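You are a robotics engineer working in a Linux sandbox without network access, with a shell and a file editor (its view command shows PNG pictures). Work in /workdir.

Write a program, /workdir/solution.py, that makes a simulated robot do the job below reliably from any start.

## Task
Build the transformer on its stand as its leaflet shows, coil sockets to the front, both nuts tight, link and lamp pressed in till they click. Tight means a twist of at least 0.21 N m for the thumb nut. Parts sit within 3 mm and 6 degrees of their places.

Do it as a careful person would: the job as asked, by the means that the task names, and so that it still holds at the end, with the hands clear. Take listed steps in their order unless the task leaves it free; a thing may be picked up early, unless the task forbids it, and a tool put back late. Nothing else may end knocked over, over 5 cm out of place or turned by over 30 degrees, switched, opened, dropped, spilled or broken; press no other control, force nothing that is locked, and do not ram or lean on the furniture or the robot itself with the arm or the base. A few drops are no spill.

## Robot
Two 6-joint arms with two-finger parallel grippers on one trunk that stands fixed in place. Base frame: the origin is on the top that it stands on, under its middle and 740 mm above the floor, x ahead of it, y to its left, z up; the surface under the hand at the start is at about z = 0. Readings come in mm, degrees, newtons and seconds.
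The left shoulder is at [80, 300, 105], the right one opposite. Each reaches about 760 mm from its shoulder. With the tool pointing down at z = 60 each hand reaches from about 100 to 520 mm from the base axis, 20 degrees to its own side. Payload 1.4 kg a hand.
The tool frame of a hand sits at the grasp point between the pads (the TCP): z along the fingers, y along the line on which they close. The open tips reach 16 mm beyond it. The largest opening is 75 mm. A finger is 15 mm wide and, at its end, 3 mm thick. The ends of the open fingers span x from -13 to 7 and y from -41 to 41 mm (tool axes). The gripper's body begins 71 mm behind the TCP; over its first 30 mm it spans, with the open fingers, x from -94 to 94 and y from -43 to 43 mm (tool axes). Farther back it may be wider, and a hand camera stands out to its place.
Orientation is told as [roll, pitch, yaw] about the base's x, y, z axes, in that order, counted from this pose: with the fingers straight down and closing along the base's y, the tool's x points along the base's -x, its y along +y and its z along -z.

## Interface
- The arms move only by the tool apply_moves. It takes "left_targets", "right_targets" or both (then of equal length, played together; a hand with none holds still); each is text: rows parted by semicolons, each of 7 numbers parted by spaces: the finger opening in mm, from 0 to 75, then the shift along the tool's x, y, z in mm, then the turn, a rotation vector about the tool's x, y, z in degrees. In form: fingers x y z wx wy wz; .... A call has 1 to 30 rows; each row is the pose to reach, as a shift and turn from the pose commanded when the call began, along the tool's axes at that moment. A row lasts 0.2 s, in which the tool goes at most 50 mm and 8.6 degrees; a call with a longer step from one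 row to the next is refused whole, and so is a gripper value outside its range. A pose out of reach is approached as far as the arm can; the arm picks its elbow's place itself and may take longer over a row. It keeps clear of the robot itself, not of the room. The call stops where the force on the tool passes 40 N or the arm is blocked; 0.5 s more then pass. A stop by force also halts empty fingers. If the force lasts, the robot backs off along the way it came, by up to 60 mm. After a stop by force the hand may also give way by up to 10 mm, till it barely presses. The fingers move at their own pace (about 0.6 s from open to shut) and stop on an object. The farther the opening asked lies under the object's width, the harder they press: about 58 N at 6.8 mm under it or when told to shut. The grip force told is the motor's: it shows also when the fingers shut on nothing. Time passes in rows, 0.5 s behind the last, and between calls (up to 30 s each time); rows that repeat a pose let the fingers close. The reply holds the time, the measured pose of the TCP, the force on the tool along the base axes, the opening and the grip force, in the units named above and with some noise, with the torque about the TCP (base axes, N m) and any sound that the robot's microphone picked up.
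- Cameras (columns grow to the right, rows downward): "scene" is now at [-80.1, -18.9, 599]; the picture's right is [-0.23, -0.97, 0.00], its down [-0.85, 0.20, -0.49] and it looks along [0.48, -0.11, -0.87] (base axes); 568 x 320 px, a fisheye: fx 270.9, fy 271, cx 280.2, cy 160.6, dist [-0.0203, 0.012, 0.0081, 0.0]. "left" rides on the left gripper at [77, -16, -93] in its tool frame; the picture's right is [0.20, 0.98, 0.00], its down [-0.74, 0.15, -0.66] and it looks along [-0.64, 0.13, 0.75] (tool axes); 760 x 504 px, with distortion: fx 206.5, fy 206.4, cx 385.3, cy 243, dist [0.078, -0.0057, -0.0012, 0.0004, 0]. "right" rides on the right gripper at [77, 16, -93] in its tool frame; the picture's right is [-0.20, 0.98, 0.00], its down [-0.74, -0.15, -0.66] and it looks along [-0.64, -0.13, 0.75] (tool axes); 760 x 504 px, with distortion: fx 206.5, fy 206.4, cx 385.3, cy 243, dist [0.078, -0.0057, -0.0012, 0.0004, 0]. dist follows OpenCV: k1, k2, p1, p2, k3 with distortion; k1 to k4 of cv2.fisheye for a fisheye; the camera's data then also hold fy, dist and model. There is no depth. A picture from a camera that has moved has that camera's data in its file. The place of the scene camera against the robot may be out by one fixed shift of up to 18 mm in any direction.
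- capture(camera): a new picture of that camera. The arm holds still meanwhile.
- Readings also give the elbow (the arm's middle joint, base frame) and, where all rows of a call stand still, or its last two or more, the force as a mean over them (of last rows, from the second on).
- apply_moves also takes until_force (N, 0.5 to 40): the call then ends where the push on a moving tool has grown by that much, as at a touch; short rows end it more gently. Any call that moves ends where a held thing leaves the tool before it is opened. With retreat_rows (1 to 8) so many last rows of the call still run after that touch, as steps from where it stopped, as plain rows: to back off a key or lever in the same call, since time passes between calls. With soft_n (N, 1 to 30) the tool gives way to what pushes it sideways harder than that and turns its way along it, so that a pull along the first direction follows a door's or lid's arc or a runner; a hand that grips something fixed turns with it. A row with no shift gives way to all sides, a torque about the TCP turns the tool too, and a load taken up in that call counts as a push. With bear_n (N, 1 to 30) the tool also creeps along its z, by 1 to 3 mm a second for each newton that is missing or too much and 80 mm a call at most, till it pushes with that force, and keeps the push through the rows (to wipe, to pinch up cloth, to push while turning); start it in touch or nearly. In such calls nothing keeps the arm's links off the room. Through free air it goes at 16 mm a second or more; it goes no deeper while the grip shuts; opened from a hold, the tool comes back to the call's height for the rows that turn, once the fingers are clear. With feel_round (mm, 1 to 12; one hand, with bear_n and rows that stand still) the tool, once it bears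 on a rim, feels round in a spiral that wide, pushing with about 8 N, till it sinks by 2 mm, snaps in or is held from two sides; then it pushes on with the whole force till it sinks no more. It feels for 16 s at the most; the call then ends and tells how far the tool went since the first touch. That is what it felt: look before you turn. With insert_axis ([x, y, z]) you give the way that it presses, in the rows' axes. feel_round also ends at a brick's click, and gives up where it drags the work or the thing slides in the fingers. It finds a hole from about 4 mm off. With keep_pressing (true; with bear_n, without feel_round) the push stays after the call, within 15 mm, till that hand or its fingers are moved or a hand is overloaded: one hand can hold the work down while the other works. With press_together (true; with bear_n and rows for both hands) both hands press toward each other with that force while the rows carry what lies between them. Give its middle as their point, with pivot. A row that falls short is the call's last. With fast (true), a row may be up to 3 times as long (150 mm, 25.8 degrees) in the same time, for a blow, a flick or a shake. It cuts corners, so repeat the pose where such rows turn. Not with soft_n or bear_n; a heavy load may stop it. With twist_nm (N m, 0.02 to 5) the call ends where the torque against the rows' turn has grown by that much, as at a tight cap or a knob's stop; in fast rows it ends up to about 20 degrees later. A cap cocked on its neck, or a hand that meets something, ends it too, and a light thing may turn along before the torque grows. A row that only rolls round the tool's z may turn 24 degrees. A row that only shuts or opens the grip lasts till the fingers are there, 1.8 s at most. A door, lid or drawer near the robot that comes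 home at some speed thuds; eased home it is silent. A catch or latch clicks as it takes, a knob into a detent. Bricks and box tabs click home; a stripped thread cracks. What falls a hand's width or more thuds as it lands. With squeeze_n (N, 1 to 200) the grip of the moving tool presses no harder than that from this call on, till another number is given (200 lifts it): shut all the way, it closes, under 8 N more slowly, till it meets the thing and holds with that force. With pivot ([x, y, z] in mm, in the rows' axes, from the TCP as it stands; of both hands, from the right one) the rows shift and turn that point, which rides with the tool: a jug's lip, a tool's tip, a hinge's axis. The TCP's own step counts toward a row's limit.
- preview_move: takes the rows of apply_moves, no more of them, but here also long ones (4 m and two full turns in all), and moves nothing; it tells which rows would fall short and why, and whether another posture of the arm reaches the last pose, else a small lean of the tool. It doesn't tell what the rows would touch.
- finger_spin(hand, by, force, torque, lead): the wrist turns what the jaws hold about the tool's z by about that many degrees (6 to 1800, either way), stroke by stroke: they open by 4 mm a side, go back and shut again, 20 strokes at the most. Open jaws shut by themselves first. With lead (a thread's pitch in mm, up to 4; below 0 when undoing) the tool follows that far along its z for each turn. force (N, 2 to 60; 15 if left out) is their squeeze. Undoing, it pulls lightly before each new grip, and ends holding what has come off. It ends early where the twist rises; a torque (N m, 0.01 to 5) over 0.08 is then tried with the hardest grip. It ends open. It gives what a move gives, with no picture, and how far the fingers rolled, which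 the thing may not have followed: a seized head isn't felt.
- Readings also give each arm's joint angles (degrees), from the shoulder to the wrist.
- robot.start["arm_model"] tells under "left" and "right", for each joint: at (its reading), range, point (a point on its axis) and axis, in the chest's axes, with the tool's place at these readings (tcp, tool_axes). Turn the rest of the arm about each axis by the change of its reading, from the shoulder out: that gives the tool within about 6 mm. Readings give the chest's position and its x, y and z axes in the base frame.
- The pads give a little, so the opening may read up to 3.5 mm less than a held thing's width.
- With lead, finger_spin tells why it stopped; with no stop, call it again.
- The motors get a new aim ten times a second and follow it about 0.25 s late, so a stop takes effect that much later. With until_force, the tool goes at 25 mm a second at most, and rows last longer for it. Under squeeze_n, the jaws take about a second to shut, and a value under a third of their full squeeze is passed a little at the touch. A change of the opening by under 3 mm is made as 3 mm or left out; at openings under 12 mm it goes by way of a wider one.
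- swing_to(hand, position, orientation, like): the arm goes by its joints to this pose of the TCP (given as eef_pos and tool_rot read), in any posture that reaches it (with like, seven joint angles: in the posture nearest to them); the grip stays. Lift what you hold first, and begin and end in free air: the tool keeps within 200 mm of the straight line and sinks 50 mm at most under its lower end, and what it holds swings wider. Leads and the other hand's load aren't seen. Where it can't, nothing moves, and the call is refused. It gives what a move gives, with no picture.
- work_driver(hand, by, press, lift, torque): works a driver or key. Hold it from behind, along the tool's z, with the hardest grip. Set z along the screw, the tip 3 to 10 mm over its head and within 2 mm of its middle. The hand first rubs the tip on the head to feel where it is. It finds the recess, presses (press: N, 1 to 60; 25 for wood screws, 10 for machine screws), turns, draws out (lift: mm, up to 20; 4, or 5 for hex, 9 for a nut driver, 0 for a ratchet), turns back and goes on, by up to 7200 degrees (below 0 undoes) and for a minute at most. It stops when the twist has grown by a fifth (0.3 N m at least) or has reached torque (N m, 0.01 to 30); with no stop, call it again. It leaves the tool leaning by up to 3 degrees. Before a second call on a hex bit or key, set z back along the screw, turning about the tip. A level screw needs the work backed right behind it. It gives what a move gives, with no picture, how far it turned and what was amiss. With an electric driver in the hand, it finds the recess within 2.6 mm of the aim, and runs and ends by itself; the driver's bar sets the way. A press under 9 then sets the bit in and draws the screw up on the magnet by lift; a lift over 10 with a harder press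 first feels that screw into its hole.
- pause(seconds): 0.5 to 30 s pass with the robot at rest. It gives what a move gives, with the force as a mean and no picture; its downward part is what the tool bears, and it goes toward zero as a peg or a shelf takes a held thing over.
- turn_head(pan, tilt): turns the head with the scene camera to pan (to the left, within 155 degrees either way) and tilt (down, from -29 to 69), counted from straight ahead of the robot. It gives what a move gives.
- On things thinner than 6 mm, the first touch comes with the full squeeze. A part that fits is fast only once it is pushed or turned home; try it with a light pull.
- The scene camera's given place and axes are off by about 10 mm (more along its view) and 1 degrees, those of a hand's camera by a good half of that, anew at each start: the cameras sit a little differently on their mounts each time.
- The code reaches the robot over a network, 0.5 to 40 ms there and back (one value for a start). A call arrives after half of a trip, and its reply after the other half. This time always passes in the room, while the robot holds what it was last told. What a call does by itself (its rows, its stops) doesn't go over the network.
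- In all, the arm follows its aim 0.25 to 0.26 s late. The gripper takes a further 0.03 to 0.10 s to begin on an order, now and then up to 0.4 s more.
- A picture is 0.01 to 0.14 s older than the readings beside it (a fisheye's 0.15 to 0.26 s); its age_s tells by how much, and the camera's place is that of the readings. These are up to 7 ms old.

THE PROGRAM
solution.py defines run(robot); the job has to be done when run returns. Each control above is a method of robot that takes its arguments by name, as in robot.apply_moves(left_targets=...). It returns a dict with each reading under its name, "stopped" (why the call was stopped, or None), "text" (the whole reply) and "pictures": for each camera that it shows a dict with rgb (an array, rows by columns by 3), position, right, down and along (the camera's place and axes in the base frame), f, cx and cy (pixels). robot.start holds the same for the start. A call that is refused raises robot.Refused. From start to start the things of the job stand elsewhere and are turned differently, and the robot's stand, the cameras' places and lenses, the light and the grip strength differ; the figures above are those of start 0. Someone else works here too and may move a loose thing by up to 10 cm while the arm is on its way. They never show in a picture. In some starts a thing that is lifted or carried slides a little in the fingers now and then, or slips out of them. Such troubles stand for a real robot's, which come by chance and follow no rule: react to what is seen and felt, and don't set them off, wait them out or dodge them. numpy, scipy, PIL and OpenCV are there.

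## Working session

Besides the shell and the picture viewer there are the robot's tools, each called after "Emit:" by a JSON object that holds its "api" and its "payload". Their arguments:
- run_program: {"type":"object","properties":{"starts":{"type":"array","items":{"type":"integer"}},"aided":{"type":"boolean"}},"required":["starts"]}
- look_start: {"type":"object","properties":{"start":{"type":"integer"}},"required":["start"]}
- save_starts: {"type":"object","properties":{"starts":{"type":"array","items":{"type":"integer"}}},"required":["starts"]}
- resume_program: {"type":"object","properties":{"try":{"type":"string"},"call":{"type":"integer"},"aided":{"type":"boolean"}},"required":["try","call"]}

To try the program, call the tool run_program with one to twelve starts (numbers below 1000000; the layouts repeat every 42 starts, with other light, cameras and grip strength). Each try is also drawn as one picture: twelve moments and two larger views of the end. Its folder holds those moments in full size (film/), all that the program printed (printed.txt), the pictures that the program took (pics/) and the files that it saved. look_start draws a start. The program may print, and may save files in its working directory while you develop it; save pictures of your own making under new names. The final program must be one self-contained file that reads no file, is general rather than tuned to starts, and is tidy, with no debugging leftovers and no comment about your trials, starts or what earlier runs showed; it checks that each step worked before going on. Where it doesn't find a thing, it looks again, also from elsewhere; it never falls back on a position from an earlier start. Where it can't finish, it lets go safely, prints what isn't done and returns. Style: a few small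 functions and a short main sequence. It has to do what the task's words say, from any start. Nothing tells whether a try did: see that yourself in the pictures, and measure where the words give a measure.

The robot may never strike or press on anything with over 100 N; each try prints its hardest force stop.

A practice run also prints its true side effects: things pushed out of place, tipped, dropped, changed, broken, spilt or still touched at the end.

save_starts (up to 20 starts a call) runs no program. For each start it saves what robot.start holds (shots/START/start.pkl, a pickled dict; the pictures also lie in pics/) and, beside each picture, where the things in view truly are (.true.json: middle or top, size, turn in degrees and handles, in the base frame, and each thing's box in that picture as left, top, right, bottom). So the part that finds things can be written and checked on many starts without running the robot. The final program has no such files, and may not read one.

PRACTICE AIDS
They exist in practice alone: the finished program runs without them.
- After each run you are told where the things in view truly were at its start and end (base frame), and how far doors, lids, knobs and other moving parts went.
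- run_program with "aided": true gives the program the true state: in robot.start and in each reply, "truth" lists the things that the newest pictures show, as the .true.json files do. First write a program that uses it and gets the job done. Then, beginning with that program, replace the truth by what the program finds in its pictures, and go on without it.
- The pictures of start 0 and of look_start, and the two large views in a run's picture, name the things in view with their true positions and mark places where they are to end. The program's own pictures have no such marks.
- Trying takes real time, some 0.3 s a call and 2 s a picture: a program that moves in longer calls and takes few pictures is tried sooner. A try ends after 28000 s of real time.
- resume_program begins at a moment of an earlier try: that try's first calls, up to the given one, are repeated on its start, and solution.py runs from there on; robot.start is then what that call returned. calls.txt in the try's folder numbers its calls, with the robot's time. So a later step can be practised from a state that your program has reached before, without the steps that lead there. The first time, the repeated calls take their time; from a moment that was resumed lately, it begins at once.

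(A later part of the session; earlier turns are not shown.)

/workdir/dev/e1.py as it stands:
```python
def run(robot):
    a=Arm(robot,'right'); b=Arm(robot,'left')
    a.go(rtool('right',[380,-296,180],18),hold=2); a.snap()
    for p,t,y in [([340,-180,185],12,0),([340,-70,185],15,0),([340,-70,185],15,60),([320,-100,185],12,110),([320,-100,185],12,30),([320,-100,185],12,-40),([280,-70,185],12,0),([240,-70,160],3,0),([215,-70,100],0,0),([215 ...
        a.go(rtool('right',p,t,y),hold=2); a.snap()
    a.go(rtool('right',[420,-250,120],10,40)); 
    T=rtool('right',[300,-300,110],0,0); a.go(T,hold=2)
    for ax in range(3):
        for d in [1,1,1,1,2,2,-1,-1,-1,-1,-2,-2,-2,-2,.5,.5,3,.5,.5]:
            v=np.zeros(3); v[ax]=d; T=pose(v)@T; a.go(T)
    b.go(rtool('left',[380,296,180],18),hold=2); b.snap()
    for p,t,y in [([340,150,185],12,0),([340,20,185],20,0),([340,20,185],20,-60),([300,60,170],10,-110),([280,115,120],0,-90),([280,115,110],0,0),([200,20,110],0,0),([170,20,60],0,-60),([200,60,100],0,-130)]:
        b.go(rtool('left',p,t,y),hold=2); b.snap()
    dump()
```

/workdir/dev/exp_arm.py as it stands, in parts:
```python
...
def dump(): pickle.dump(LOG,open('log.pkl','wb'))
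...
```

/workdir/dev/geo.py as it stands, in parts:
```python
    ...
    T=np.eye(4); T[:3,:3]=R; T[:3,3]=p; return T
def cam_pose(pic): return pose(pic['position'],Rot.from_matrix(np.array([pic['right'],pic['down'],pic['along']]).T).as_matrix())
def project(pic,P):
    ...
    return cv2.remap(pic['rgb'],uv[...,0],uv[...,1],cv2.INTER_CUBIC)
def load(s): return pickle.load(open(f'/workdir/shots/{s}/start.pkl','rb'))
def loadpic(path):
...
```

View /workdir/pics/s.png

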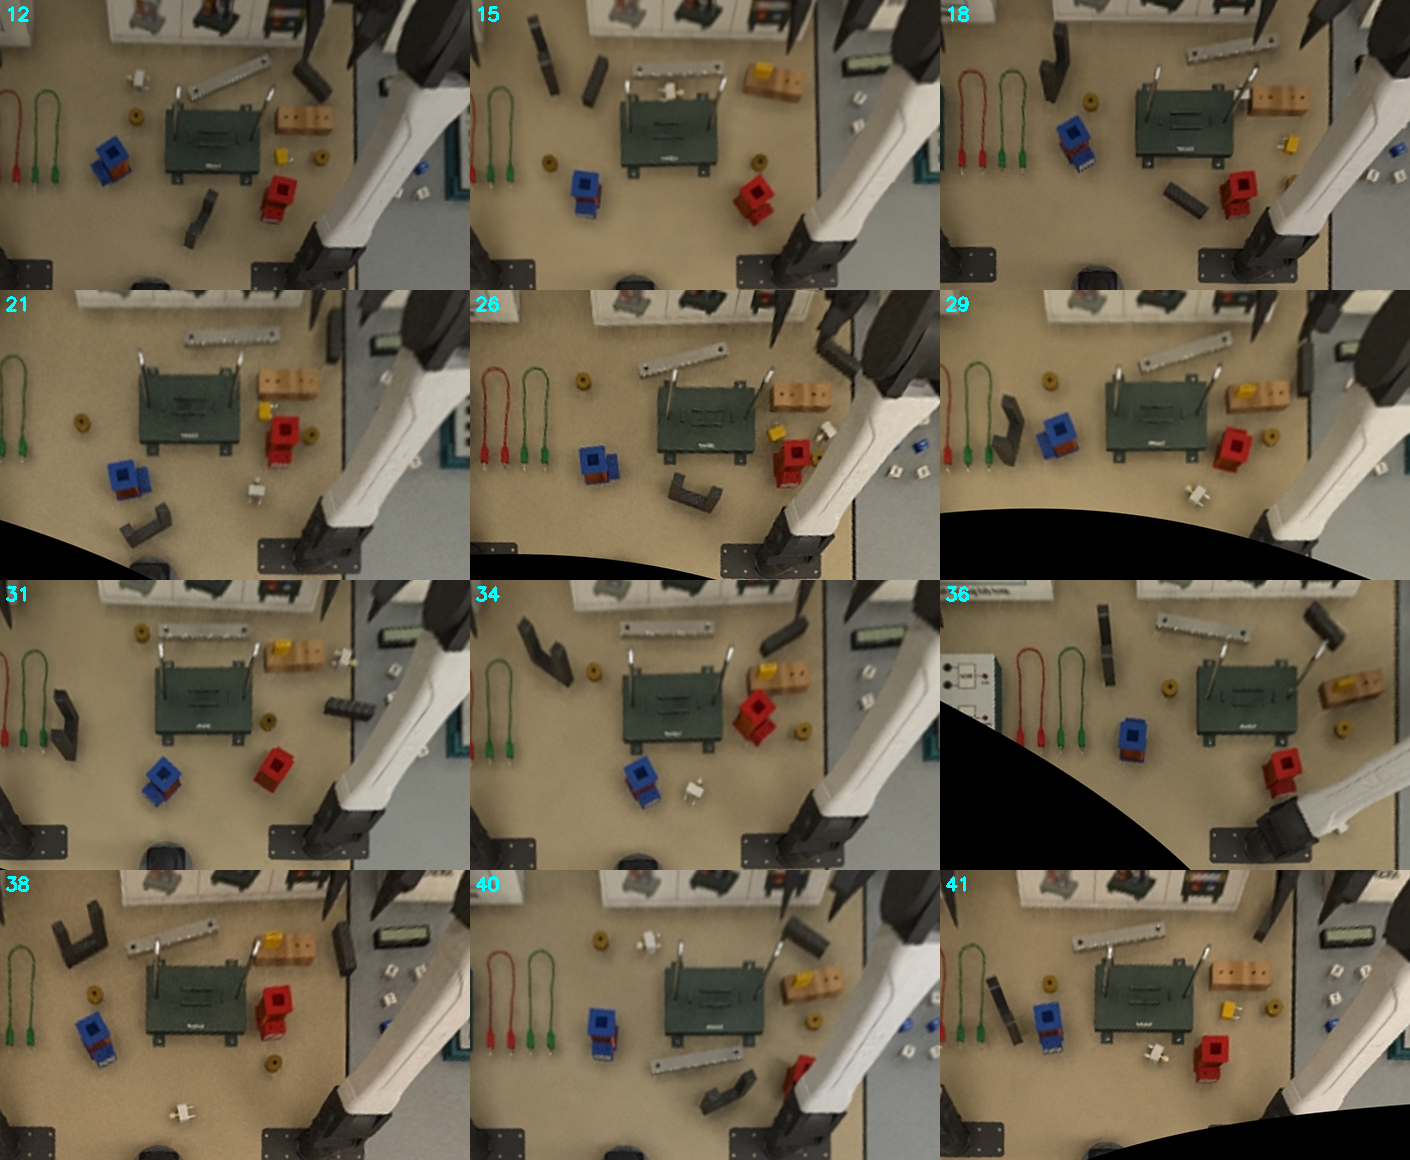

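```bash
mkdir -p /workdir/src /workdir/dev/old; cd /workdir/dev; mv t[0-9]*.py e1.py basic.py cs.pkl ba24.pkl old/ 2>/dev/null; cd ../src
cat > a_geom.py <<'E'
"""Build the demountable transformer on its stand, guided by the cameras.

Units are mm, degrees, N and s. Poses are 4x4 matrices in a world frame that is tied to the stand.
"""
import cv2
import numpy as np
from scipy.optimize import least_squares
from scipy.spatial import ConvexHull
from scipy.spatial.transform import Rotation

inv, norm = np.linalg.inv, np.linalg.norm
X, Y, Z = 0, 1, 2
EYE = np.eye(4)
RNG = np.random.default_rng(0)


class Failed(Exception):
    """A step did not work out."""


# ---------------------------------------------------------------- poses

def pose(position=(0, 0, 0), rotation=np.eye(3)):
    T = np.tile(EYE, np.broadcast_shapes(np.shape(position)[:-1], np.shape(rotation)[:-2]) + (1, 1))
    T[..., :3, :3], T[..., :3, 3] = rotation, position
    return T


def shift(x=0., y=0., z=0.):
    return pose(np.stack(np.broadcast_arrays(x, y, z), -1))


def turn(axis, degrees):
    angle, i, j = np.radians(degrees), (axis + 1) % 3, (axis + 2) % 3
    T = np.tile(EYE, np.shape(angle) + (1, 1))
    T[..., i, i] = T[..., j, j] = np.cos(angle)
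    T[..., j, i], T[..., i, j] = np.sin(angle), -np.sin(angle)
    return T


def twist(v):
    """The pose given by a shift and a rotation vector."""
    v = np.asarray(v, float)
    return pose(v[..., :3], Rotation.from_rotvec(v[..., 3:], degrees=True).as_matrix())


def untwist(T):
    return np.concatenate([T[..., :3, 3], Rotation.from_matrix(T[..., :3, :3]).as_rotvec(degrees=True)], -1)


def apply(T, points):
    return points @ np.swapaxes(T[..., :3, :3], -1, -2) + T[..., None, :3, 3]


def unit(v):
    return v / (norm(v, axis=-1, keepdims=True) + 1e-12)


def apart(A, B):
    """Distance and angle between two poses."""
    d = untwist(inv(A) @ B)
    return norm(d[..., :3], axis=-1), norm(d[..., 3:], axis=-1)


def spread(*sigmas):
    return np.diag(np.square(np.array(sigmas, float)))


# ---------------------------------------------------------------- arm kinematics

DOWN = turn(Y, 180)
SHOULDER = {"right": np.array([60., -300, 105]), "left": np.array([60., 300, 105])}
LIMITS = {"right": np.array([[-148, -88, 2, -88, -88, -118], [173, 118, 175, 88, 88, 118.]]),
          "left": np.array([[-173, -88, 2, -88, -88, -118], [148, 118, 175, 88, 88, 118.]])}
LINKS = [(shift(), Z, 1, 0), (shift(20), Y, 1, 0), (shift(z=264), Y, 1, -90),
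         (shift(245, 0, 60), Y, 1, -90), (shift(z=-74), X, -1, 0), (shift(), Z, -1, 0)]
TOOL = shift(-44, 0, -166.3) @ DOWN
MASSES = [(1, (0, 0, 132), 1.47), (2, (122, 0, 54), .98), (3, (20, 0, -55), .47), (4, (0, 0, -20), .4), (5, (-10, 0, -90), .7)]


def link_frames(side, q):
    frames = [pose(SHOULDER[side])]
    for j, (offset, axis, sign, zero) in enumerate(LINKS):
        frames.append(frames[-1] @ offset @ turn(axis, sign * q[..., j] + zero))
    return frames[1:]


def forward(side, q):
    return link_frames(side, q)[-1] @ TOOL


def backward(side, T):
    """Joint angles for tool poses; far outside the limits where there are none."""
    wrist = T @ inv(TOOL)
    x, y, z = np.moveaxis(wrist[..., :3, 3] - SHOULDER[side], -1, 0)
    q1 = np.degrees(np.arctan2(y, x))
    M = turn(Z, -q1) @ wrist
    pitch = np.arctan2(M[..., 0, 2], M[..., 2, 2])
    out, up, fore = np.hypot(x, y) - 20 + 74 * np.sin(pitch), z + 74 * np.cos(pitch), np.hypot(245, 60)
    d = np.hypot(out, up)
    q2 = np.arctan2(out, up) - np.arccos(np.clip((264 ** 2 + d * d - fore ** 2) / (2 * 264 * d), -1, 1))
    q3 = np.pi + np.arctan2(60, 245) - np.arccos(np.clip((264 ** 2 + fore ** 2 - d * d) / (2 * 264 * fore), -1, 1))
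    rest = [q2, q3, pitch - q2 - q3 + np.pi, np.arcsin(np.clip(M[..., 1, 2], -1, 1)), -np.arctan2(M[..., 1, 0], M[..., 1, 1])]
    return np.stack([q1] + [np.degrees(a) for a in rest], -1)


def joint_room(side, q):
    return np.minimum(q - LIMITS[side][0], LIMITS[side][1] - q).min(-1)


def joint_torques(side, q, loads):
    """Torques (N m) of forces, each given as (link, point on that link, force)."""
    frames, torques = link_frames(side, q), np.zeros(np.shape(q))
    for link, point, force in loads:
        at = apply(frames[link], np.array([point], float))[..., 0, :]
        for j in range(link + 1):
            axis = LINKS[j][2] * frames[j][..., :3, LINKS[j][1]]
            torques[..., j] += (axis * np.cross(at - frames[j][..., :3, 3], force)).sum(-1) / 1000
    return torques


def own_weight(side, q):
    return joint_torques(side, q, [(link, point, (0, 0, -9.81 * mass)) for link, point, mass in MASSES])
E
cat > b_shapes.py <<'E'


# ---------------------------------------------------------------- shapes

def pm(half):
    return -half, half


def box(xs, ys, zs):
    return np.array([(x, y, z) for x in xs for y in ys for z in zs], float)


def ring(x, y, radius, z, n=16):
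    a = np.arange(n) * 2 * np.pi / n
    return np.c_[x + radius * np.cos(a), y + radius * np.sin(a), np.full(n, z)]


def rod(x, y, *radii_at_heights, n=16):
    return np.vstack([ring(x, y, radius, z, n) for radius, z in radii_at_heights])


def skin(corners, step):
    """Points spread over the surface of a convex solid."""
    points = [corners]
    for a, b, c in corners[ConvexHull(corners).simplices]:
        n = int(2 * max(norm(b - a), norm(c - a), norm(c - b)) / step) + 1
        u, v = np.mgrid[:n + 1, :n + 1].reshape(2, -1) / n
        points.append((a + np.outer(u, b - a) + np.outer(v, c - a))[u + v < 1.001])
    points = np.vstack(points)
    return points[np.unique(np.round(points / step), axis=0, return_index=True)[1]]


class Shape:
    """Convex solids, each (colour, corners[, edge radius]), and the rims of holes in upward faces."""

    def __init__(self, solids, holes=()):
        self.solids = [(s[0], s[1]) for s in solids]
        self.corners = np.vstack([s[1] for s in solids])
        hulls = [ConvexHull(s[1]) for s in solids]
        planes = [np.unique(h.equations.round(5), axis=0) for h in hulls]
        self.planes, self.first = np.vstack(planes), np.cumsum([0] + [len(p) for p in planes[:-1]])
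        lines = [(a, b, EYE[Z, :3], EYE[Z, :3], 0) for rim in holes for a, b in zip(rim, np.roll(rim, 1, 0))]
        for hull, solid in zip(hulls, solids):
            normals = hull.equations[:, :3]
            lines += [(*hull.points[np.delete(hull.simplices[f], k)], normals[f], normals[g], sum(solid[2:]))
                      for f, others in enumerate(hull.neighbors) for k, g in enumerate(others)
                      if g > f and normals[f] @ normals[g] < .9995]
        self.sample_edges(lines)

    def sample_edges(self, lines, step=2.5):
        rows = []
        for a, b, left, right, radius in lines:
            length = norm(b - a)
            n = max(1, round(length / step))
            rows += [np.r_[a + t * (b - a), unit(b - a), left, right, radius, length / n]
                     for t in (np.arange(n) + .5) / n if min(t, 1 - t) * length >= radius]
        rows = np.array(rows)
        P, left, right = rows[:, :3], rows[:, 6:9], rows[:, 9:12]
        filled = sum((self.depth(P + .2 * (u * left + v * right)) < 0) * 1 for u in pm(1) for v in pm(1))
        rows = rows[np.where((left * right).sum(1) < .3, filled % 2 == 1, self.depth(P + .2 * (left + right)) > 0)]
        self.points, self.along, self.left, self.right, self.radius, self.length = np.split(rows, [3, 6, 9, 12, 13], 1)
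        self.sharp = abs((self.left * self.right).sum(1) - .875) > .12499

    def depth(self, points):
        """About the distance from the shape, below zero inside it."""
        return np.maximum.reduceat(points @ self.planes[:, :3].T + self.planes[:, 3], self.first, axis=-1).min(-1)

    def hides(self, eye, points):
        e, p = (v @ self.planes[:, :3].T + self.planes[:, 3] + .15 for v in (eye, points))
        t = e / np.where(e == p, 1e-9, e - p)
        enter = np.maximum.reduceat(np.where(e > 0, np.where(p > 0, 2, t), 0), self.first, axis=1)
        leave = np.minimum.reduceat(np.where((e <= 0) & (p > 0), t, 1), self.first, axis=1)
        return (enter < leave).any(1)

    def outline(self, eye):
        """Indices and places of the edge samples that show from the eye."""
        sight = eye - self.points
        a, b = (self.left * sight).sum(1) > 0, (self.right * sight).sum(1) > 0
        k = np.flatnonzero((a != b) | (a & self.sharp))
        k = k[~self.hides(eye, self.points[k])]
        outward, grazing = self.left[k] + self.right[k], unit(np.cross(self.along[k], sight[k]))
        grazing *= np.sign((grazing * outward).sum(1, keepdims=True))
        return k, self.points[k] + self.radius[k] * (np.where((a != b)[k, None], grazing, unit(outward)) - outward)


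PLATE_TOP, POST_Y, POST_TOP, LEG_Y, SOCKET_X, SOCKET_TOP = 15, 76, 133.5, 35, -35, 24
PINS = [("steel", rod(0, y, (1, 0), (2, 3), (2, 15), n=8)) for y in pm(9.5)]
STAND = Shape([("green", box(pm(62), pm(95), (0, PLATE_TOP)), 2)]
              + [("steel", rod(0, y, (4, PLATE_TOP), (4, POST_TOP))) for y in pm(POST_Y)]
              + [("green", box((11.5 * s, 15.5 * s), pm(30), (PLATE_TOP, 20.5)), .7) for s in pm(1)]
              + [("green", box(pm(9.5), (46.5 * s, 50.5 * s), (PLATE_TOP, 20.5)), .7) for s in pm(1)]
              + [("green", box((59 * s, 84.4 * s), (58 * t, 82.6 * t), (0, 1.2))) for s in pm(1) for t in pm(1)])
CORE = Shape([("iron", box(pm(10), pm(45), (0, 20)))] + [("iron", box(pm(10), (25 * s, 45 * s), (0, 70))) for s in pm(1)])
YOKE = Shape([("iron", box(pm(10), pm(45), (0, 20)))])
BAR = Shape([("steel", box(pm(12), pm(90), (0, 12)))], [ring(0, y, 4.8, 12) for y in pm(POST_Y)])
NUT = Shape([("brass", rod(0, 0, (15, 0), (15, 15), n=32))], [ring(0, 0, 4.1, 15, 12)])
LINK = Shape(PINS + [("yellow", box(pm(6), pm(15), (15, 36)), 1.5)])
LAMP = Shape(PINS + [("white", box(pm(8), pm(15), (13.2, 31.5)), 1), ("brass", rod(0, 0, (5.4, 31.5), (5.4, 38), n=12)),
                     ("glass", rod(0, 0, (4.8, 40.4), (6, 43), (5.8, 45.7), (4.3, 48.2), (1.5, 49.8), n=12))])
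HOLDER = Shape([("beech", box(pm(22), pm(56), (0, 20)))], [ring(0, a + b, 2.7, 20, 8) for a in pm(31) for b in pm(9.5)])


def coil_shape(colour):
    return Shape([(colour, box(pm(24), pm(24), (0, 2))), ("copper", box(pm(20.3), pm(20.3), (2, 44))),
                  (colour, box((-45, -24), pm(19), (0, SOCKET_TOP))), (colour, box(pm(24), pm(24), (44, 46)))],
                 [box(pm(10.5), pm(10.5), [46])[[0, 1, 3, 2]]] + [ring(SOCKET_X, y, 2.25, SOCKET_TOP, 8) for y in pm(9.5)])


FINGER = np.vstack([box((-5.5, 6.5), (0, 3), [16]), box((-20, 7.5), (0, 5.5), [0]), box((-90, 8), (0, 22), [-48]), box((-97, 8), (2, 23), [-62])])
PALM = [box((-100, 12), pm(43), (-100, -62)), rod(-44, 0, (33, -100), (33, -130), (45, -150), (45, -200)),
        box((10, 94), pm(33), (-112, -76))]
FINGER_SHAPE = Shape([("iron", FINGER + [0, -1, 0]), ("iron", FINGER + [1, 2, 1])])
FINGER_SKIN = np.vstack([p[(p[:, Z] > -25) == fine] for fine, step in ((True, 3), (False, 7)) for p in [skin(FINGER, step)]])
PALM_SKIN = np.vstack([skin(corners, 11) for corners in PALM])


def hand_points(opening):
    finger = FINGER_SKIN + [0, opening / 2, 0]
    return np.vstack([finger, finger * [1, -1, 1], PALM_SKIN])
E
cat > c_view.py <<'E'


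# ---------------------------------------------------------------- pictures and edge fitting

def sample(image, uv):
    grid = uv.astype(np.float32).reshape(len(uv), -1, 2)
    found = cv2.remap(image, grid[..., 0], grid[..., 1], cv2.INTER_CUBIC, borderMode=cv2.BORDER_REPLICATE)
    return found.reshape(uv.shape[:-1] + image.shape[2:])


def given_pose(picture):
    return pose(picture["position"], Rotation.from_matrix(np.array([picture[k] for k in ("right", "down", "along")]).T).as_matrix())


class View:
    """A picture, its camera's pose, and what rides in front of that camera as (shape, pose in the camera's frame)."""

    def __init__(self, picture, camera, riders=()):
        self.picture, self.pose, self.riders = picture, camera, list(riders)
        self.rgb = cv2.GaussianBlur(picture["rgb"].astype(np.float32), (0, 0), .6)
        self.image = self.rgb @ np.array([[.58, .58, .58], [1.06, -1.06, 0], [.61, .61, -1.22]], np.float32).T

    def project(self, points):
        """Pixels of points in the camera's frame, and whether they lie in the picture."""
        x, y, z = np.moveaxis(points, -1, 0)
        p, r = self.picture, np.hypot(x, y) + 1e-9
        d = p["dist"]
        if p["model"] == "fisheye":
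            t = np.arctan2(r, z)
            u, v = np.array([x, y]) * t * np.polyval([d[3], d[2], d[1], d[0], 1], t * t) / r
        else:
            x, y = np.array([x, y]) / np.maximum(z, r / 3)
            s = x * x + y * y
            k = np.polyval([d[4], d[1], d[0], 1], s)
            u, v = x * k + 2 * d[2] * x * y + d[3] * (s + 2 * x * x), y * k + d[2] * (s + 2 * y * y) + 2 * d[3] * x * y
        uv = np.stack([p["f"] * u + p["cx"], p["fy"] * v + p["cy"]], -1)
        return uv, (z > .45 * r) & (uv > 4).all(-1) & (uv < np.array(self.rgb.shape[1::-1]) - 5).all(-1)

    def hidden(self, points, others):
        """Which points (camera frame) lie behind the riders or behind other (shape, world pose) pairs."""
        hidden = np.zeros(len(points), bool)
        for shape, T in self.riders + [(shape, inv(self.pose) @ T) for shape, T in others]:
            middle = T[:3, :3] @ shape.corners.mean(0) + T[:3, 3]
            reach = norm(shape.corners - shape.corners.mean(0), axis=1).max()
            near = ~hidden & (norm(np.cross(unit(points), middle), axis=1) < reach)
            if near.any():
                hidden[near] = shape.hides(inv(T)[:3, 3], apply(inv(T), points[near]))
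        return hidden

    def edges(self, shape, T, others):
        """The edge samples in sight: points on the shape, pixels, directions across the edge, weights."""
        M = inv(self.pose) @ T
        k, points = shape.outline(inv(M)[:3, 3])
        uv, seen = self.project(apply(M, points))
        seen[seen] = ~self.hidden(apply(M, points[seen]), others)
        k, points, uv = k[seen], points[seen], uv[seen]
        along = self.project(apply(M, points + shape.along[k] * shape.length[k]))[0] - uv
        return points, uv, unit(along)[:, ::-1] * [-1, 1], np.minimum(norm(along, axis=1) / 3, 1)

    def nearest_edges(self, uv, across, reach):
        """How far off the nearest clear edge in the picture lies, and how clear it is."""
        steps, n = np.arange(-reach - 1, reach + 1.01, .5), np.arange(len(uv))
        beside = np.arange(-1, 2)[:, None] * (across[:, None, None, ::-1] * [-1, 1])
        profile = sample(self.image, uv[:, None, None] + steps[:, None, None] * across[:, None, None] + beside).mean(2)
        slope = norm(profile[:, 2:] - profile[:, :-2], axis=2)
        inner = slope[:, 1:-1]
        score = (inner >= slope[:, :-2]) * (inner > slope[:, 2:]) * inner / (inner + 20) * np.exp(-.5 * (steps[2:-2] / (.6 * reach)) ** 2)
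        i = score.argmax(1)
        a, b, c = slope[n, i], slope[n, i + 1], slope[n, i + 2]
        offset = steps[i + 2] + .25 * (a - c) / np.minimum(a - 2 * b + c, -1e-6)
        return np.clip(offset, -reach, reach), (score[n, i] > 0) * b * b / (b * b + 100)


def sightings(views, group, T, others):
    """(view, points in the group's frame, pixels, across, weights) for a rigid group of (shape, pose) at pose T."""
    for view in views:
        found = [view.edges(shape, T @ G, [(s, T @ H) for s, H in group if H is not G] + list(others)) for shape, G in group]
        points = np.vstack([apply(G, f[0]) for (_, G), f in zip(group, found)])
        if len(points) > 5:
            yield (view, points, *(np.concatenate([f[i] for f in found]) for i in (1, 2, 3)))


class Fit:
    """A group's pose, drawn from a guess onto the edges in the pictures; share is the part of its outline that was found."""

    def __init__(self, views, group, guess, prior, covariance, others=(), reaches=(5, 3, 2, 2)):
        self.pose, self.share, self.support, self.information = guess, 0., 0., np.zeros((6, 6))
        for reach in reaches:
            seen = list(sightings(views, group, self.pose, others))
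            if seen:
                self.step(seen, reach, prior, inv(covariance))

    def step(self, seen, reach, prior, stiffness):
        nudges, rows = self.pose @ twist(np.eye(6) * .05), []
        for view, points, uv, across, weights in seen:
            offset, clear = view.nearest_edges(uv, across, reach)
            moved = view.project(apply(inv(view.pose) @ nudges, points))[0] - uv
            rows.append(np.c_[(moved * across).sum(-1).T / .05, -offset, clear * weights, weights])
        J, (miss, clear, weights) = np.vstack(rows)[:, :6], np.vstack(rows)[:, 6:].T
        change, off = np.zeros(6), untwist(inv(prior) @ self.pose)
        for i in range(6):
            w = clear / (1 + ((miss + J @ change) / max(.4, reach * .5 * .7 ** i)) ** 2) ** 2
            self.information = J.T @ (J * w[:, None])
            change = -np.linalg.solve(self.information + stiffness, J.T @ (w * miss) + stiffness @ off)
        self.pose = self.pose @ twist(change)
        self.support = (clear * (abs(miss + J @ change) < .8)).sum()
        self.share = self.support / weights.sum()


def align(view, group, prior, covariance, others=(), tries=3, samples=600):
    """Fit a group whose pose is known only roughly: try many poses, refine the best."""
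    guesses = [prior]
    for _, points, uv, across, weights in sightings([view], group, prior, others):
        k = slice(None, None, 1 + len(points) // 400)
        poses = prior @ twist(RNG.multivariate_normal(np.zeros(6), covariance, samples))
        pixels = view.project(apply(inv(view.pose) @ poses, points[k]))[0]
        doubt = np.median(norm(pixels - uv[k], axis=-1))
        if doubt > 1.5:
            soft = cv2.GaussianBlur(view.image, (0, 0), min(2., doubt / 4 + .5))
            slope = norm(sample(soft, pixels + across[k]) - sample(soft, pixels - across[k]), axis=-1)
            guesses += list(poses[np.argsort(-(slope / (slope + 10)) @ weights[k])[:tries]])
    return max((Fit([view], group, guess, prior, covariance, others) for guess in guesses), key=lambda fit: fit.share)
E
cd ../dev; cat > lib.py <<'E'
import glob,pickle,json,sys,time
for _f in sorted(glob.glob('/workdir/src/[a-y]_*.py')): exec(compile(open(_f).read(),_f,'exec'))
np.set_printoptions(precision=2,suppress=True,linewidth=170)
def load(s): return pickle.load(open(f'/workdir/shots/{s}/start.pkl','rb'))
def truth_pose(x):
    n=x['name']; c=x['centre']; y=x.get('yaw',0)
    kind=[k for k in('core','coil','yoke','bar','nut','link','lamp','holder') if k in n.split()]
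    if not kind: return None
    kind=kind[0]; T=pose(c)@turn(2,y-90)
    if kind=='coil': return n.split()[0],pose((c[0],c[1],c[2]-23))@turn(2,y+90)@shift(10.5,0,0)
    if x['tilt']>45: T=T@turn(1,90)
    T=T@shift(0,0,-x['size'][2]/2)
    if kind=='nut': T[2,3]-=.5
    return kind,T
def truth(s):
    out={}
    for f in sorted(glob.glob(f'/workdir/shots/{s}/pics/*.true.json')):
        for x in json.load(open(f))['things']:
            p=truth_pose(x)
            if p: out[(p[0],tuple(x['centre']))]=p
    return list(out.values())
SH=dict(core=CORE,yoke=YOKE,bar=BAR,nut=NUT,link=LINK,lamp=LAMP,holder=HOLDER,red=coil_shape('red'),blue=coil_shape('blue'),stand=STAND)
def draw(view,items,scale=1,gam=.7,flip=False):
    im=cv2.resize((255*(view.picture['rgb']/255.)**gam).astype(np.uint8),None,fx=scale,fy=scale,interpolation=cv2.INTER_CUBIC)
    for m,T in items:
        for u in view.edges(m,T,[b for b in items if b[1] is not T])[1]:
            x,y=((u+.5)*scale-.5).round().astype(int); im[y,x]=(0,255,0)
    return im[::-1,::-1].copy() if flip else im
def sheet(ims,cols,name='s'):
    ims=list(ims); h=max(i.shape[0] for i in ims); w=max(i.shape[1] for i in ims)
    ims=[np.pad(i,((0,h-i.shape[0]),(0,w-i.shape[1]),(0,0))) for i in ims]
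    while len(ims)%cols: ims.append(ims[0]*0)
    cv2.imwrite(f'/workdir/pics/{name}.png',np.vstack([np.hstack(ims[i:i+cols]) for i in range(0,len(ims),cols)])[...,::-1])
E
cat > u1.py <<'E'
from lib import *
print(len(FINGER_SKIN),len(PALM_SKIN),{k:len(v.points) for k,v in SH.items()})
e=[]
for s in range(42):
    st=load(s)
    for side in('left','right'):
        T=pose(st[side+'_eef_pos'],Rotation.from_euler('xyz',st[side+'_tool_rot'],degrees=True).as_matrix())@DOWN
        q=backward(side,T); j=np.delete(np.array(st[side+'_joint angles']),2)-[0,0,0,0,90,0]; j*=([1]*6 if side=='right' else [-1,1,1,1,-1,-1])
        e.append(np.r_[q-j,apart(T,forward(side,q)),untwist(inv(T)@given_pose(st['pictures'][side]))[:3]])
print(np.abs(e).max(0),np.std(np.array(e)[::2],0)); print(st['left_eef_pos'],st['pictures']['left']['position'],st['pictures']['left']['right'])
L=[x for x in pickle.load(open('../runs/006_start24/log.pkl','rb')) if x[0]=='pic']
Cs,objs,D=pickle.load(open('ba24b.pkl','rb')); TS=[T for k,T in objs if k=='stand'][0]
for i in range(0,len(L),3):
    if Cs[i] is None: continue
    v=View(L[i][2],Cs[i]); g=np.mgrid[100:500:8,-300:200:8].reshape(2,-1).T; uv,ok=v.project(apply(inv(v.pose),np.c_[g,g[:,0]*0])); c=sample(v.rgb,uv[ok][:,None])[:,0]
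    c=c[(c[:,0]>c[:,2]*1.2)&(c[:,0]<c[:,1]*1.4)]
    t=time.time(); C0=given_pose(L[i][2]); v.pose=EYE
    f=align(v,[(STAND,inv(C0)@TS)],EYE,spread(8,8,8,2,2,2),tries=8,samples=1500)
    print(i,L[i][1],np.median(c,0),np.percentile(c[:,1],[10,90]),round(f.share,2),round(f.support),untwist(inv(Cs[i])@C0@inv(f.pose)),round(time.time()-t,2))
E
python u1.py
```

```text
757 822 {'core': 464, 'yoke': 208, 'bar': 380, 'nut': 268, 'link': 220, 'lamp': 380, 'holder': 316, 'red': 658, 'blue': 658, 'stand': 2584}
[ 0.08  0.11  0.15  0.13  0.09  0.11  0.    0.   79.74 17.06 93.42] [0.04 0.05 0.07 0.05 0.02 0.04 0.   0.   1.25 0.77 1.21]
[395.7, 295.9, 114.5] [319.4 280.5 209.2] [-0.21  0.98 -0.  ]
0 right [162.34 140.92 103.5 ] [ 70.78 148.37] 0.8 117 [ 2.65  3.48 -1.49  0.35 -0.58 -0.49] 0.26
3 right [140.24 121.66  88.57] [ 76.16 144.25] 0.68 393 [-0.09 -0.16  0.6   0.08  0.06 -0.05] 0.46
6 right [141.18 122.16  89.18] [ 71.25 133.07] 0.74 433 [-0.21  0.07  0.52  0.06 -0.02  0.07] 0.41
9 right [128.03 111.01  80.75] [ 30.25 126.1 ] 0.48 266 [ 0.33  0.59  0.65  0.13 -0.07 -0.05] 0.41
12 right [147.81 127.84  94.02] [ 37.58 142.49] 0.68 372 [ 0.13 -0.58  0.26 -0.04  0.02  0.03] 0.3
15 right [122.19 104.85  74.26] [ 35.18 138.1 ] 0.62 253 [-0.    1.01 -0.01  0.21 -0.02 -0.09] 0.31
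18 right [123.57 106.91  77.66] [ 30.79 133.21] 0.49 346 [ 0.26  0.17  0.77  0.02  0.06 -0.13] 0.36
21 left [138.55 112.63  77.01] [ 59.61 125.07] 0.5 220 [-0.12  1.16  0.28  0.07 -0.21  0.39] 0.45
24 left [121.72  98.23  65.66] [ 28.95 136.24] 0.64 250 [-0.41  0.3   0.9   0.11  0.09  0.11] 0.53
27 left [122.26  98.33  65.84] [ 37.48 137.58] 0.57 352 [-0.15  0.92  0.77  0.17 -0.03  0.11] 0.56
```

```bash
cd /workdir/dev; cat > u2.py <<'E'
from lib import *
SK={k:[(c,skin(v,3)) for c,v in m.solids] for k,m in SH.items()}
out=[]; cams={}
def riders(st,side):
    T=pose(st[side+'_eef_pos'],Rotation.from_euler('xyz',st[side+'_tool_rot'],degrees=True).as_matrix())@DOWN
    M=inv(given_pose(st['pictures'][side]))@T
    return [(FINGER_SHAPE,M@np.diag([1,s,1,1.])@shift(0,37.5,0)) for s in(1,-1)]+[(Shape([('iron',PALM[0]*[1,1.5,1])]),M)]
def collect(v,objs,tag):
    g=np.mgrid[120:500:6,-250:150:6].reshape(2,-1).T; P=apply(inv(v.pose),np.c_[g,g[:,0]*0]); uv,ok=v.project(P); ok[ok]=~v.hidden(P[ok],[(SH[k],T) for k,T in objs])
    if ok.sum()<300: return
    c=sample(v.rgb,uv[ok][:,None])[:,0]; c=c[(c[:,0]>c[:,2]*1.25)&(c[:,0]<c[:,1]*1.35)&(c[:,0]>c[:,1]*1.05)]
    if len(c)<100: return
    tab=np.median(c,0); out.append((tag,'table',c[::10],tab))
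    items=[(SH[k],T) for k,T in objs]
    for k,T in objs:
        e=v.edges(SH[k],T,[i for i in items if i[1] is not T])
        if len(e[0])<10: continue
        f=Fit([v],[(SH[k],EYE)],T,T,spread(2,2,2,1,1,2),[i for i in items if i[1] is not T],(2,2))
        if f.share<.35: continue
        for col,S in SK[k]:
            P=apply(inv(v.pose)@f.pose,S); uv,ok=v.project(P); ok[ok]=~v.hidden(P[ok],[i for i in items if i[1] is not T]+[(SH[k],f.pose)])
            uv=uv[ok]
            if len(uv)==0: continue
            m=np.zeros(v.rgb.shape[:2],np.uint8); cv2.fillConvexPoly(m,cv2.convexHull(v.project(P)[0].round().astype(np.int32)),1); m=cv2.erode(m,np.ones((3,3)))
            ij=np.unique(uv.round().astype(int),axis=0); ij=ij[m[ij[:,1],ij[:,0]]>0]
            if len(ij): out.append((tag,k+'.'+col,v.rgb[ij[:,1],ij[:,0]][RNG.permutation(len(ij))[:150]],tab))
for s in range(42):
    st=load(s); objs=truth(s)
    for cam in('scene','right','left'):
        p=st['pictures'][cam]; C0=given_pose(p); v=View(p,EYE,riders(st,cam) if cam!='scene' else [])
        f=align(v,[(SH[k],inv(C0)@T) for k,T in objs],EYE,spread(9,9,10,1,1,1) if cam=='scene' else spread(6,6,6,2,2,2),tries=4,samples=1500)
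        v.pose=C0@inv(f.pose); cams[s,cam]=(v.pose,f.share,f.support)
        if f.share>.35 and f.support>30: collect(v,objs,(s,cam))
L=[x for x in pickle.load(open('../runs/006_start24/log.pkl','rb')) if x[0]=='pic']
Cs,objs,D=pickle.load(open('ba24b.pkl','rb'))
for i,l in enumerate(L):
    if Cs[i] is not None and i%2: collect(View(l[2],Cs[i]),truth(24)+[o for o in objs if o[0]=='stand'],(24,l[1]))
pickle.dump((out,cams),open('colours.pkl','wb'))
print([round(cams[s,'scene'][1],2) for s in range(42)])
E
time python u2.py; cat > u3.py <<'E'
from lib import *
out,cams=pickle.load(open('colours.pkl','rb'))
def feat(c,tab):
    l=np.log((np.maximum(c,0)+8)/(tab+8)); return np.c_[l.mean(1),l[:,0]-l[:,1],l[:,2]-l[:,1]]
for k in sorted({o[1] for o in out}):
  for sc in(0,1):
    F=[feat(o[2],o[3]) for o in out if o[1]==k and (o[0][1]=='scene')==sc]
    if F: n=len(F); F=np.vstack(F); print(k.ljust(14),sc,n,len(F),*np.percentile(F,[10,50,90],axis=0).T)
print(np.percentile([o[3] for o in out if o[1]=='table'],[0,50,100],axis=0))
E
python u3.py
```

```text
[np.float64(0.74), np.float64(0.67), np.float64(0.72), np.float64(0.79), np.float64(0.75), np.float64(0.75), np.float64(0.7), np.float64(0.6), np.float64(0.76), np.float64(0.7), np.float64(0.66), np.float64(0.76), np.float64(0.71), np.float64(0.75), np.float64(0.74), np.float64(0.72), np.float64(0.72), np.float64(0.72), np.float64(0.74), np.float64(0.77), np.float64(0.81), np.float64(0.71), np.float64(0.75), np.float64(0.7), np.float64(0.78), np.float64(0.68), np.float64(0.75), np.float64(0.77), np.float64(0.76), np.float64(0.74), np.float64(0.8), np.float64(0.74), np.float64(0.73), np.float64(0.69), np.float64(0.74), np.float64(0.8), np.float64(0.76), np.float64(0.74), np.float64(0.75), np.float64(0.79), np.float64(0.67), np.float64(0.79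)]
bar.steel      0 64 9165 [-0.37  0.04  0.16] [-0.08 -0.06  0.  ] [-0.01  0.13  0.16]
bar.steel      1 42 6300 [-0.36  0.04  0.11] [-0.07 -0.06 -0.  ] [0.01 0.13 0.16]
blue.blue      0 18 712 [-1.15 -0.62 -0.31] [-0.53 -0.19  0.14] [0.17 0.58 0.86]
blue.blue      1 83 4577 [-0.77 -0.65 -0.21] [-0.53 -0.34 -0.07] [0.28 0.75 0.89]
blue.copper    0 10 1313 [-1.26 -0.97 -0.47] [0.22 0.61 0.7 ] [-0.79 -0.61  0.16]
blue.copper    1 42 3664 [-1.13 -0.87 -0.58] [-0.08  0.32  0.59] [-0.28  0.38  0.73]
core.iron      0 107 14881 [-1.25 -0.99 -0.65] [-0.08 -0.02  0.01] [-0.02  0.04  0.16]
core.iron      1 126 15729 [-1.2  -0.95 -0.7 ] [-0.08 -0.02  0.02] [-0.04  0.04  0.16]
holder.beech   0 51 7591 [-0.58 -0.21 -0.01] [0.11 0.15 0.2 ] [-0.25 -0.17 -0.11]
holder.beech   1 39 5850 [-0.62 -0.23 -0.03] [0.12 0.16 0.21] [-0.3  -0.19 -0.13]
lamp.brass     0 28 282 [-0.87 -0.47  0.06] [-0.01  0.09  0.18] [-0.72 -0.32 -0.02]
lamp.brass     1 40 152 [-0.3  -0.06  0.16] [-0.03  0.01  0.05] [-0.2  -0.05  0.07]
lamp.glass     0 31 423 [-0.18  0.18  0.38] [-0.05 -0.04 -0.01] [-0.01  0.04  0.07]
lamp.glass     1 40 192 [-0.01  0.22  0.37] [-0.06 -0.04 -0.01] [0.02 0.06 0.09]
lamp.steel     0 55 265 [-0.26 -0.02  0.22] [-0.06 -0.04 -0.02] [0.04 0.08 0.15]
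lamp.steel     1 35 65 [-0.16  0.08  0.33] [-0.07 -0.04 -0.02] [0.04 0.09 0.14]
lamp.white     0 31 3349 [-0.49  0.15  0.4 ] [-0.08 -0.07 -0.02] [0.05 0.14 0.18]
lamp.white     1 40 2606 [-0.22  0.32  0.46] [-0.09 -0.07 -0.03] [0.07 0.16 0.19]
link.steel     0 26 180 [-0.29  0.07  0.3 ] [-0.07 -0.03  0.04] [-0.08  0.09  0.17]
link.steel     1 11 13 [-0.36 -0.04  0.07] [0.02 0.05 0.16] [-0.29 -0.17 -0.05]
link.yellow    0 46 4461 [-0.67 -0.34 -0.16] [0.13 0.17 0.21] [-1.64 -1.19 -0.71]
link.yellow    1 42 2536 [-0.68 -0.39 -0.18] [0.12 0.16 0.21] [-1.62 -1.1  -0.7 ]
nut.brass      0 62 6798 [-0.98 -0.63 -0.39] [0.11 0.15 0.23] [-0.82 -0.64 -0.29]
nut.brass      1 80 5311 [-0.83 -0.57 -0.41] [0.1  0.15 0.19] [-0.75 -0.58 -0.29]
red.copper     0 17 1774 [-1.38 -1.08 -0.75] [0.59 0.67 0.92] [-0.77 -0.6  -0.17]
red.copper     1 40 4346 [-1.44 -1.2  -0.93] [0.66 0.82 1.22] [-0.69 -0.46 -0.09]
red.red        0 29 1693 [-1.37 -0.8  -0.33] [0.36 1.02 1.24] [-0.3  -0.    0.15]
red.red        1 80 4431 [-1.15 -0.91 -0.34] [0.23 0.99 1.3 ] [-0.17  0.02  0.11]
stand.green    0 93 3433 [-1.15 -0.68 -0.45] [-0.24 -0.22 -0.05] [0.06 0.11 0.14]
stand.steel    0 28 3738 [-1.12 -0.53 -0.15] [-0.2  -0.05  0.02] [-0.01  0.07  0.16]
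table          0 91 8093 [-0.38  0.    0.09] [-0.01 -0.    0.01] [-0.02  0.    0.03]
table          1 42 12659 [-0.18 -0.    0.1 ] [-0.01 -0.    0.01] [-0.01  0.    0.02]
yoke.iron      0 48 7064 [-1.14 -0.84 -0.63] [-0.09 -0.04  0.01] [-0.01  0.08  0.17]
yoke.iron      1 41 6057 [-1.22 -0.86 -0.66] [-0.09 -0.05  0.02] [-0.05  0.1   0.17]
[[105.86  89.05  57.93]
 [139.09 119.36  86.84]
 [182.2  154.1  112.68]]
real	1m23.382s
user	1m33.883s
sys	0m1.947s
```

```bash
cd /workdir/dev; cat > u4.py <<'E'
from lib import *
out,cams=pickle.load(open('colours.pkl','rb'))
ST={}
for s in range(42):
    st=load(s); v=View(st['pictures']['scene'],cams[s,'scene'][0]); tab=[o[3] for o in out if o[0]==(s,'scene')][0]
    l=np.log((v.rgb+8)/(tab+8)); F=np.dstack([l.mean(2),l[...,0]-l[...,1],l[...,2]-l[...,1]])
    g=np.mgrid[200:480:4,-400:100:4].reshape(2,-1).T; uv,ok=v.project(apply(inv(v.pose),np.c_[g,g[:,0]*0+15])); f=sample(F,uv[:,None])[:,0]
    m=(abs(f-[-.7,-.22,.11])<[.4,.06,.06]).all(1)&ok; c=np.median(g[m],0)
    fit=align(v,[(STAND,EYE)],shift(*c,0),spread(12,12,.1,.1,.1,2),tries=5); ST[s]=fit.pose
    g=np.mgrid[200:480:4,-600:-400:4].reshape(2,-1).T+[0,c[1]+50]; uv,ok=v.project(apply(inv(v.pose),np.c_[g,g[:,0]*0])); f=sample(F,uv[:,None])[:,0][ok]
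    f=f[(abs(f-[0,-.15,.3])<[.5,.08,.12]).all(1)]
    far=[(k,T[:2,3].round().astype(int).tolist()) for k,T in truth(s) if T[0,3]>488 or T[0,3]<130]
    leaf={}
    for fn in glob.glob(f'../shots/{s}/pics/*.true.json'):
        for x in json.load(open(fn))['things']:
            if x.get('size',[0,0,0])[2]>100: leaf[x['name'][:6]]=(int(x['centre'][0]),int(x['centre'][1]-c[1]),*([int(a) for a in x['size']] if s<2 else []),x['yaw'])
    print(s,untwist(fit.pose)[[0,1,5]].round(),len(truth(s)),np.median(f,0) if s<5 else '',far,leaf if far and max(a[1][0] for a in far)>505 or s<2 else '')
pickle.dump(ST,open('stands.pkl','wb'))
E
python u4.py
```

```text
0 [335. -70.  -0.] 10 [ 0.1  -0.11  0.21] [] {}
1 [ 336. -270.    0.] 9 [ 0.26 -0.09  0.21] [] {}
2 [336. -70.  -0.] 10 [ 0.1  -0.11  0.21] [] 
3 [336. -70.   0.] 10 [ 0.05 -0.11  0.21] [] 
4 [336. -70.  -0.] 10 [ 0.   -0.11  0.21] [] 
5 [336. -70.   0.] 10  [('yoke', [527, -309])] {}
6 [ 336. -270.    0.] 9  [('nut', [121, -476])] 
7 [ 335. -270.   -0.] 10  [] 
8 [336. -70.   0.] 10  [('lamp', [107, -76])] 
9 [336. -70.  -0.] 10  [] 
10 [ 336. -270.    0.] 9  [] 
11 [ 286. -119.   -0.] 10  [('bar', [63, -110])] 
12 [ 336. -119.    0.] 10  [] 
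13 [336. -70.   0.] 10  [('lamp', [496, -341])] 
14 [ 335. -170.    0.] 9  [] 
15 [335. -70.  -0.] 10  [] 
16 [336. -70.   0.] 10  [('lamp', [542, -307])] {}
17 [336. -70.   0.] 10  [('lamp', [121, 8])] 
18 [ 336. -170.   -0.] 9  [] 
19 [ 336. -170.    0.] 9  [('lamp', [89, -111])] 
20 [335. -70.   0.] 10  [('nut', [126, -203])] 
21 [335. -70.   0.] 10  [('core', [105, 7])] 
22 [336. -70.  -0.] 10  [('yoke', [503, -306])] 
23 [336. -70.   0.] 10  [] 
24 [336. -70.   0.] 10  [] 
25 [336. -70.  -0.] 10  [] 
26 [ 335. -170.    0.] 10  [] 
27 [335. -70.   0.] 10  [] 
28 [336. -70.   0.] 10  [] 
29 [ 336. -120.    0.] 10  [] 
30 [ 336. -120.    0.] 10  [] 
31 [335. -70.  -0.] 10  [] 
32 [336. -70.   0.] 10  [('bar', [493, 36])] 
33 [335. -70.   0.] 10  [] 
34 [336. -70.  -0.] 10  [] 
35 [336. -70.   0.] 10  [] 
36 [ 336. -270.    0.] 9  [('lamp', [107, -467])] 
37 [336. -70.   0.] 10  [] 
38 [336. -70.   0.] 10  [('lamp', [124, -68])] 
39 [336. -69.  -0.] 10  [] 
40 [ 336. -170.   -0.] 10  [] 
41 [336. -70.  -0.] 10  [('yoke', [497, -313])] 
```

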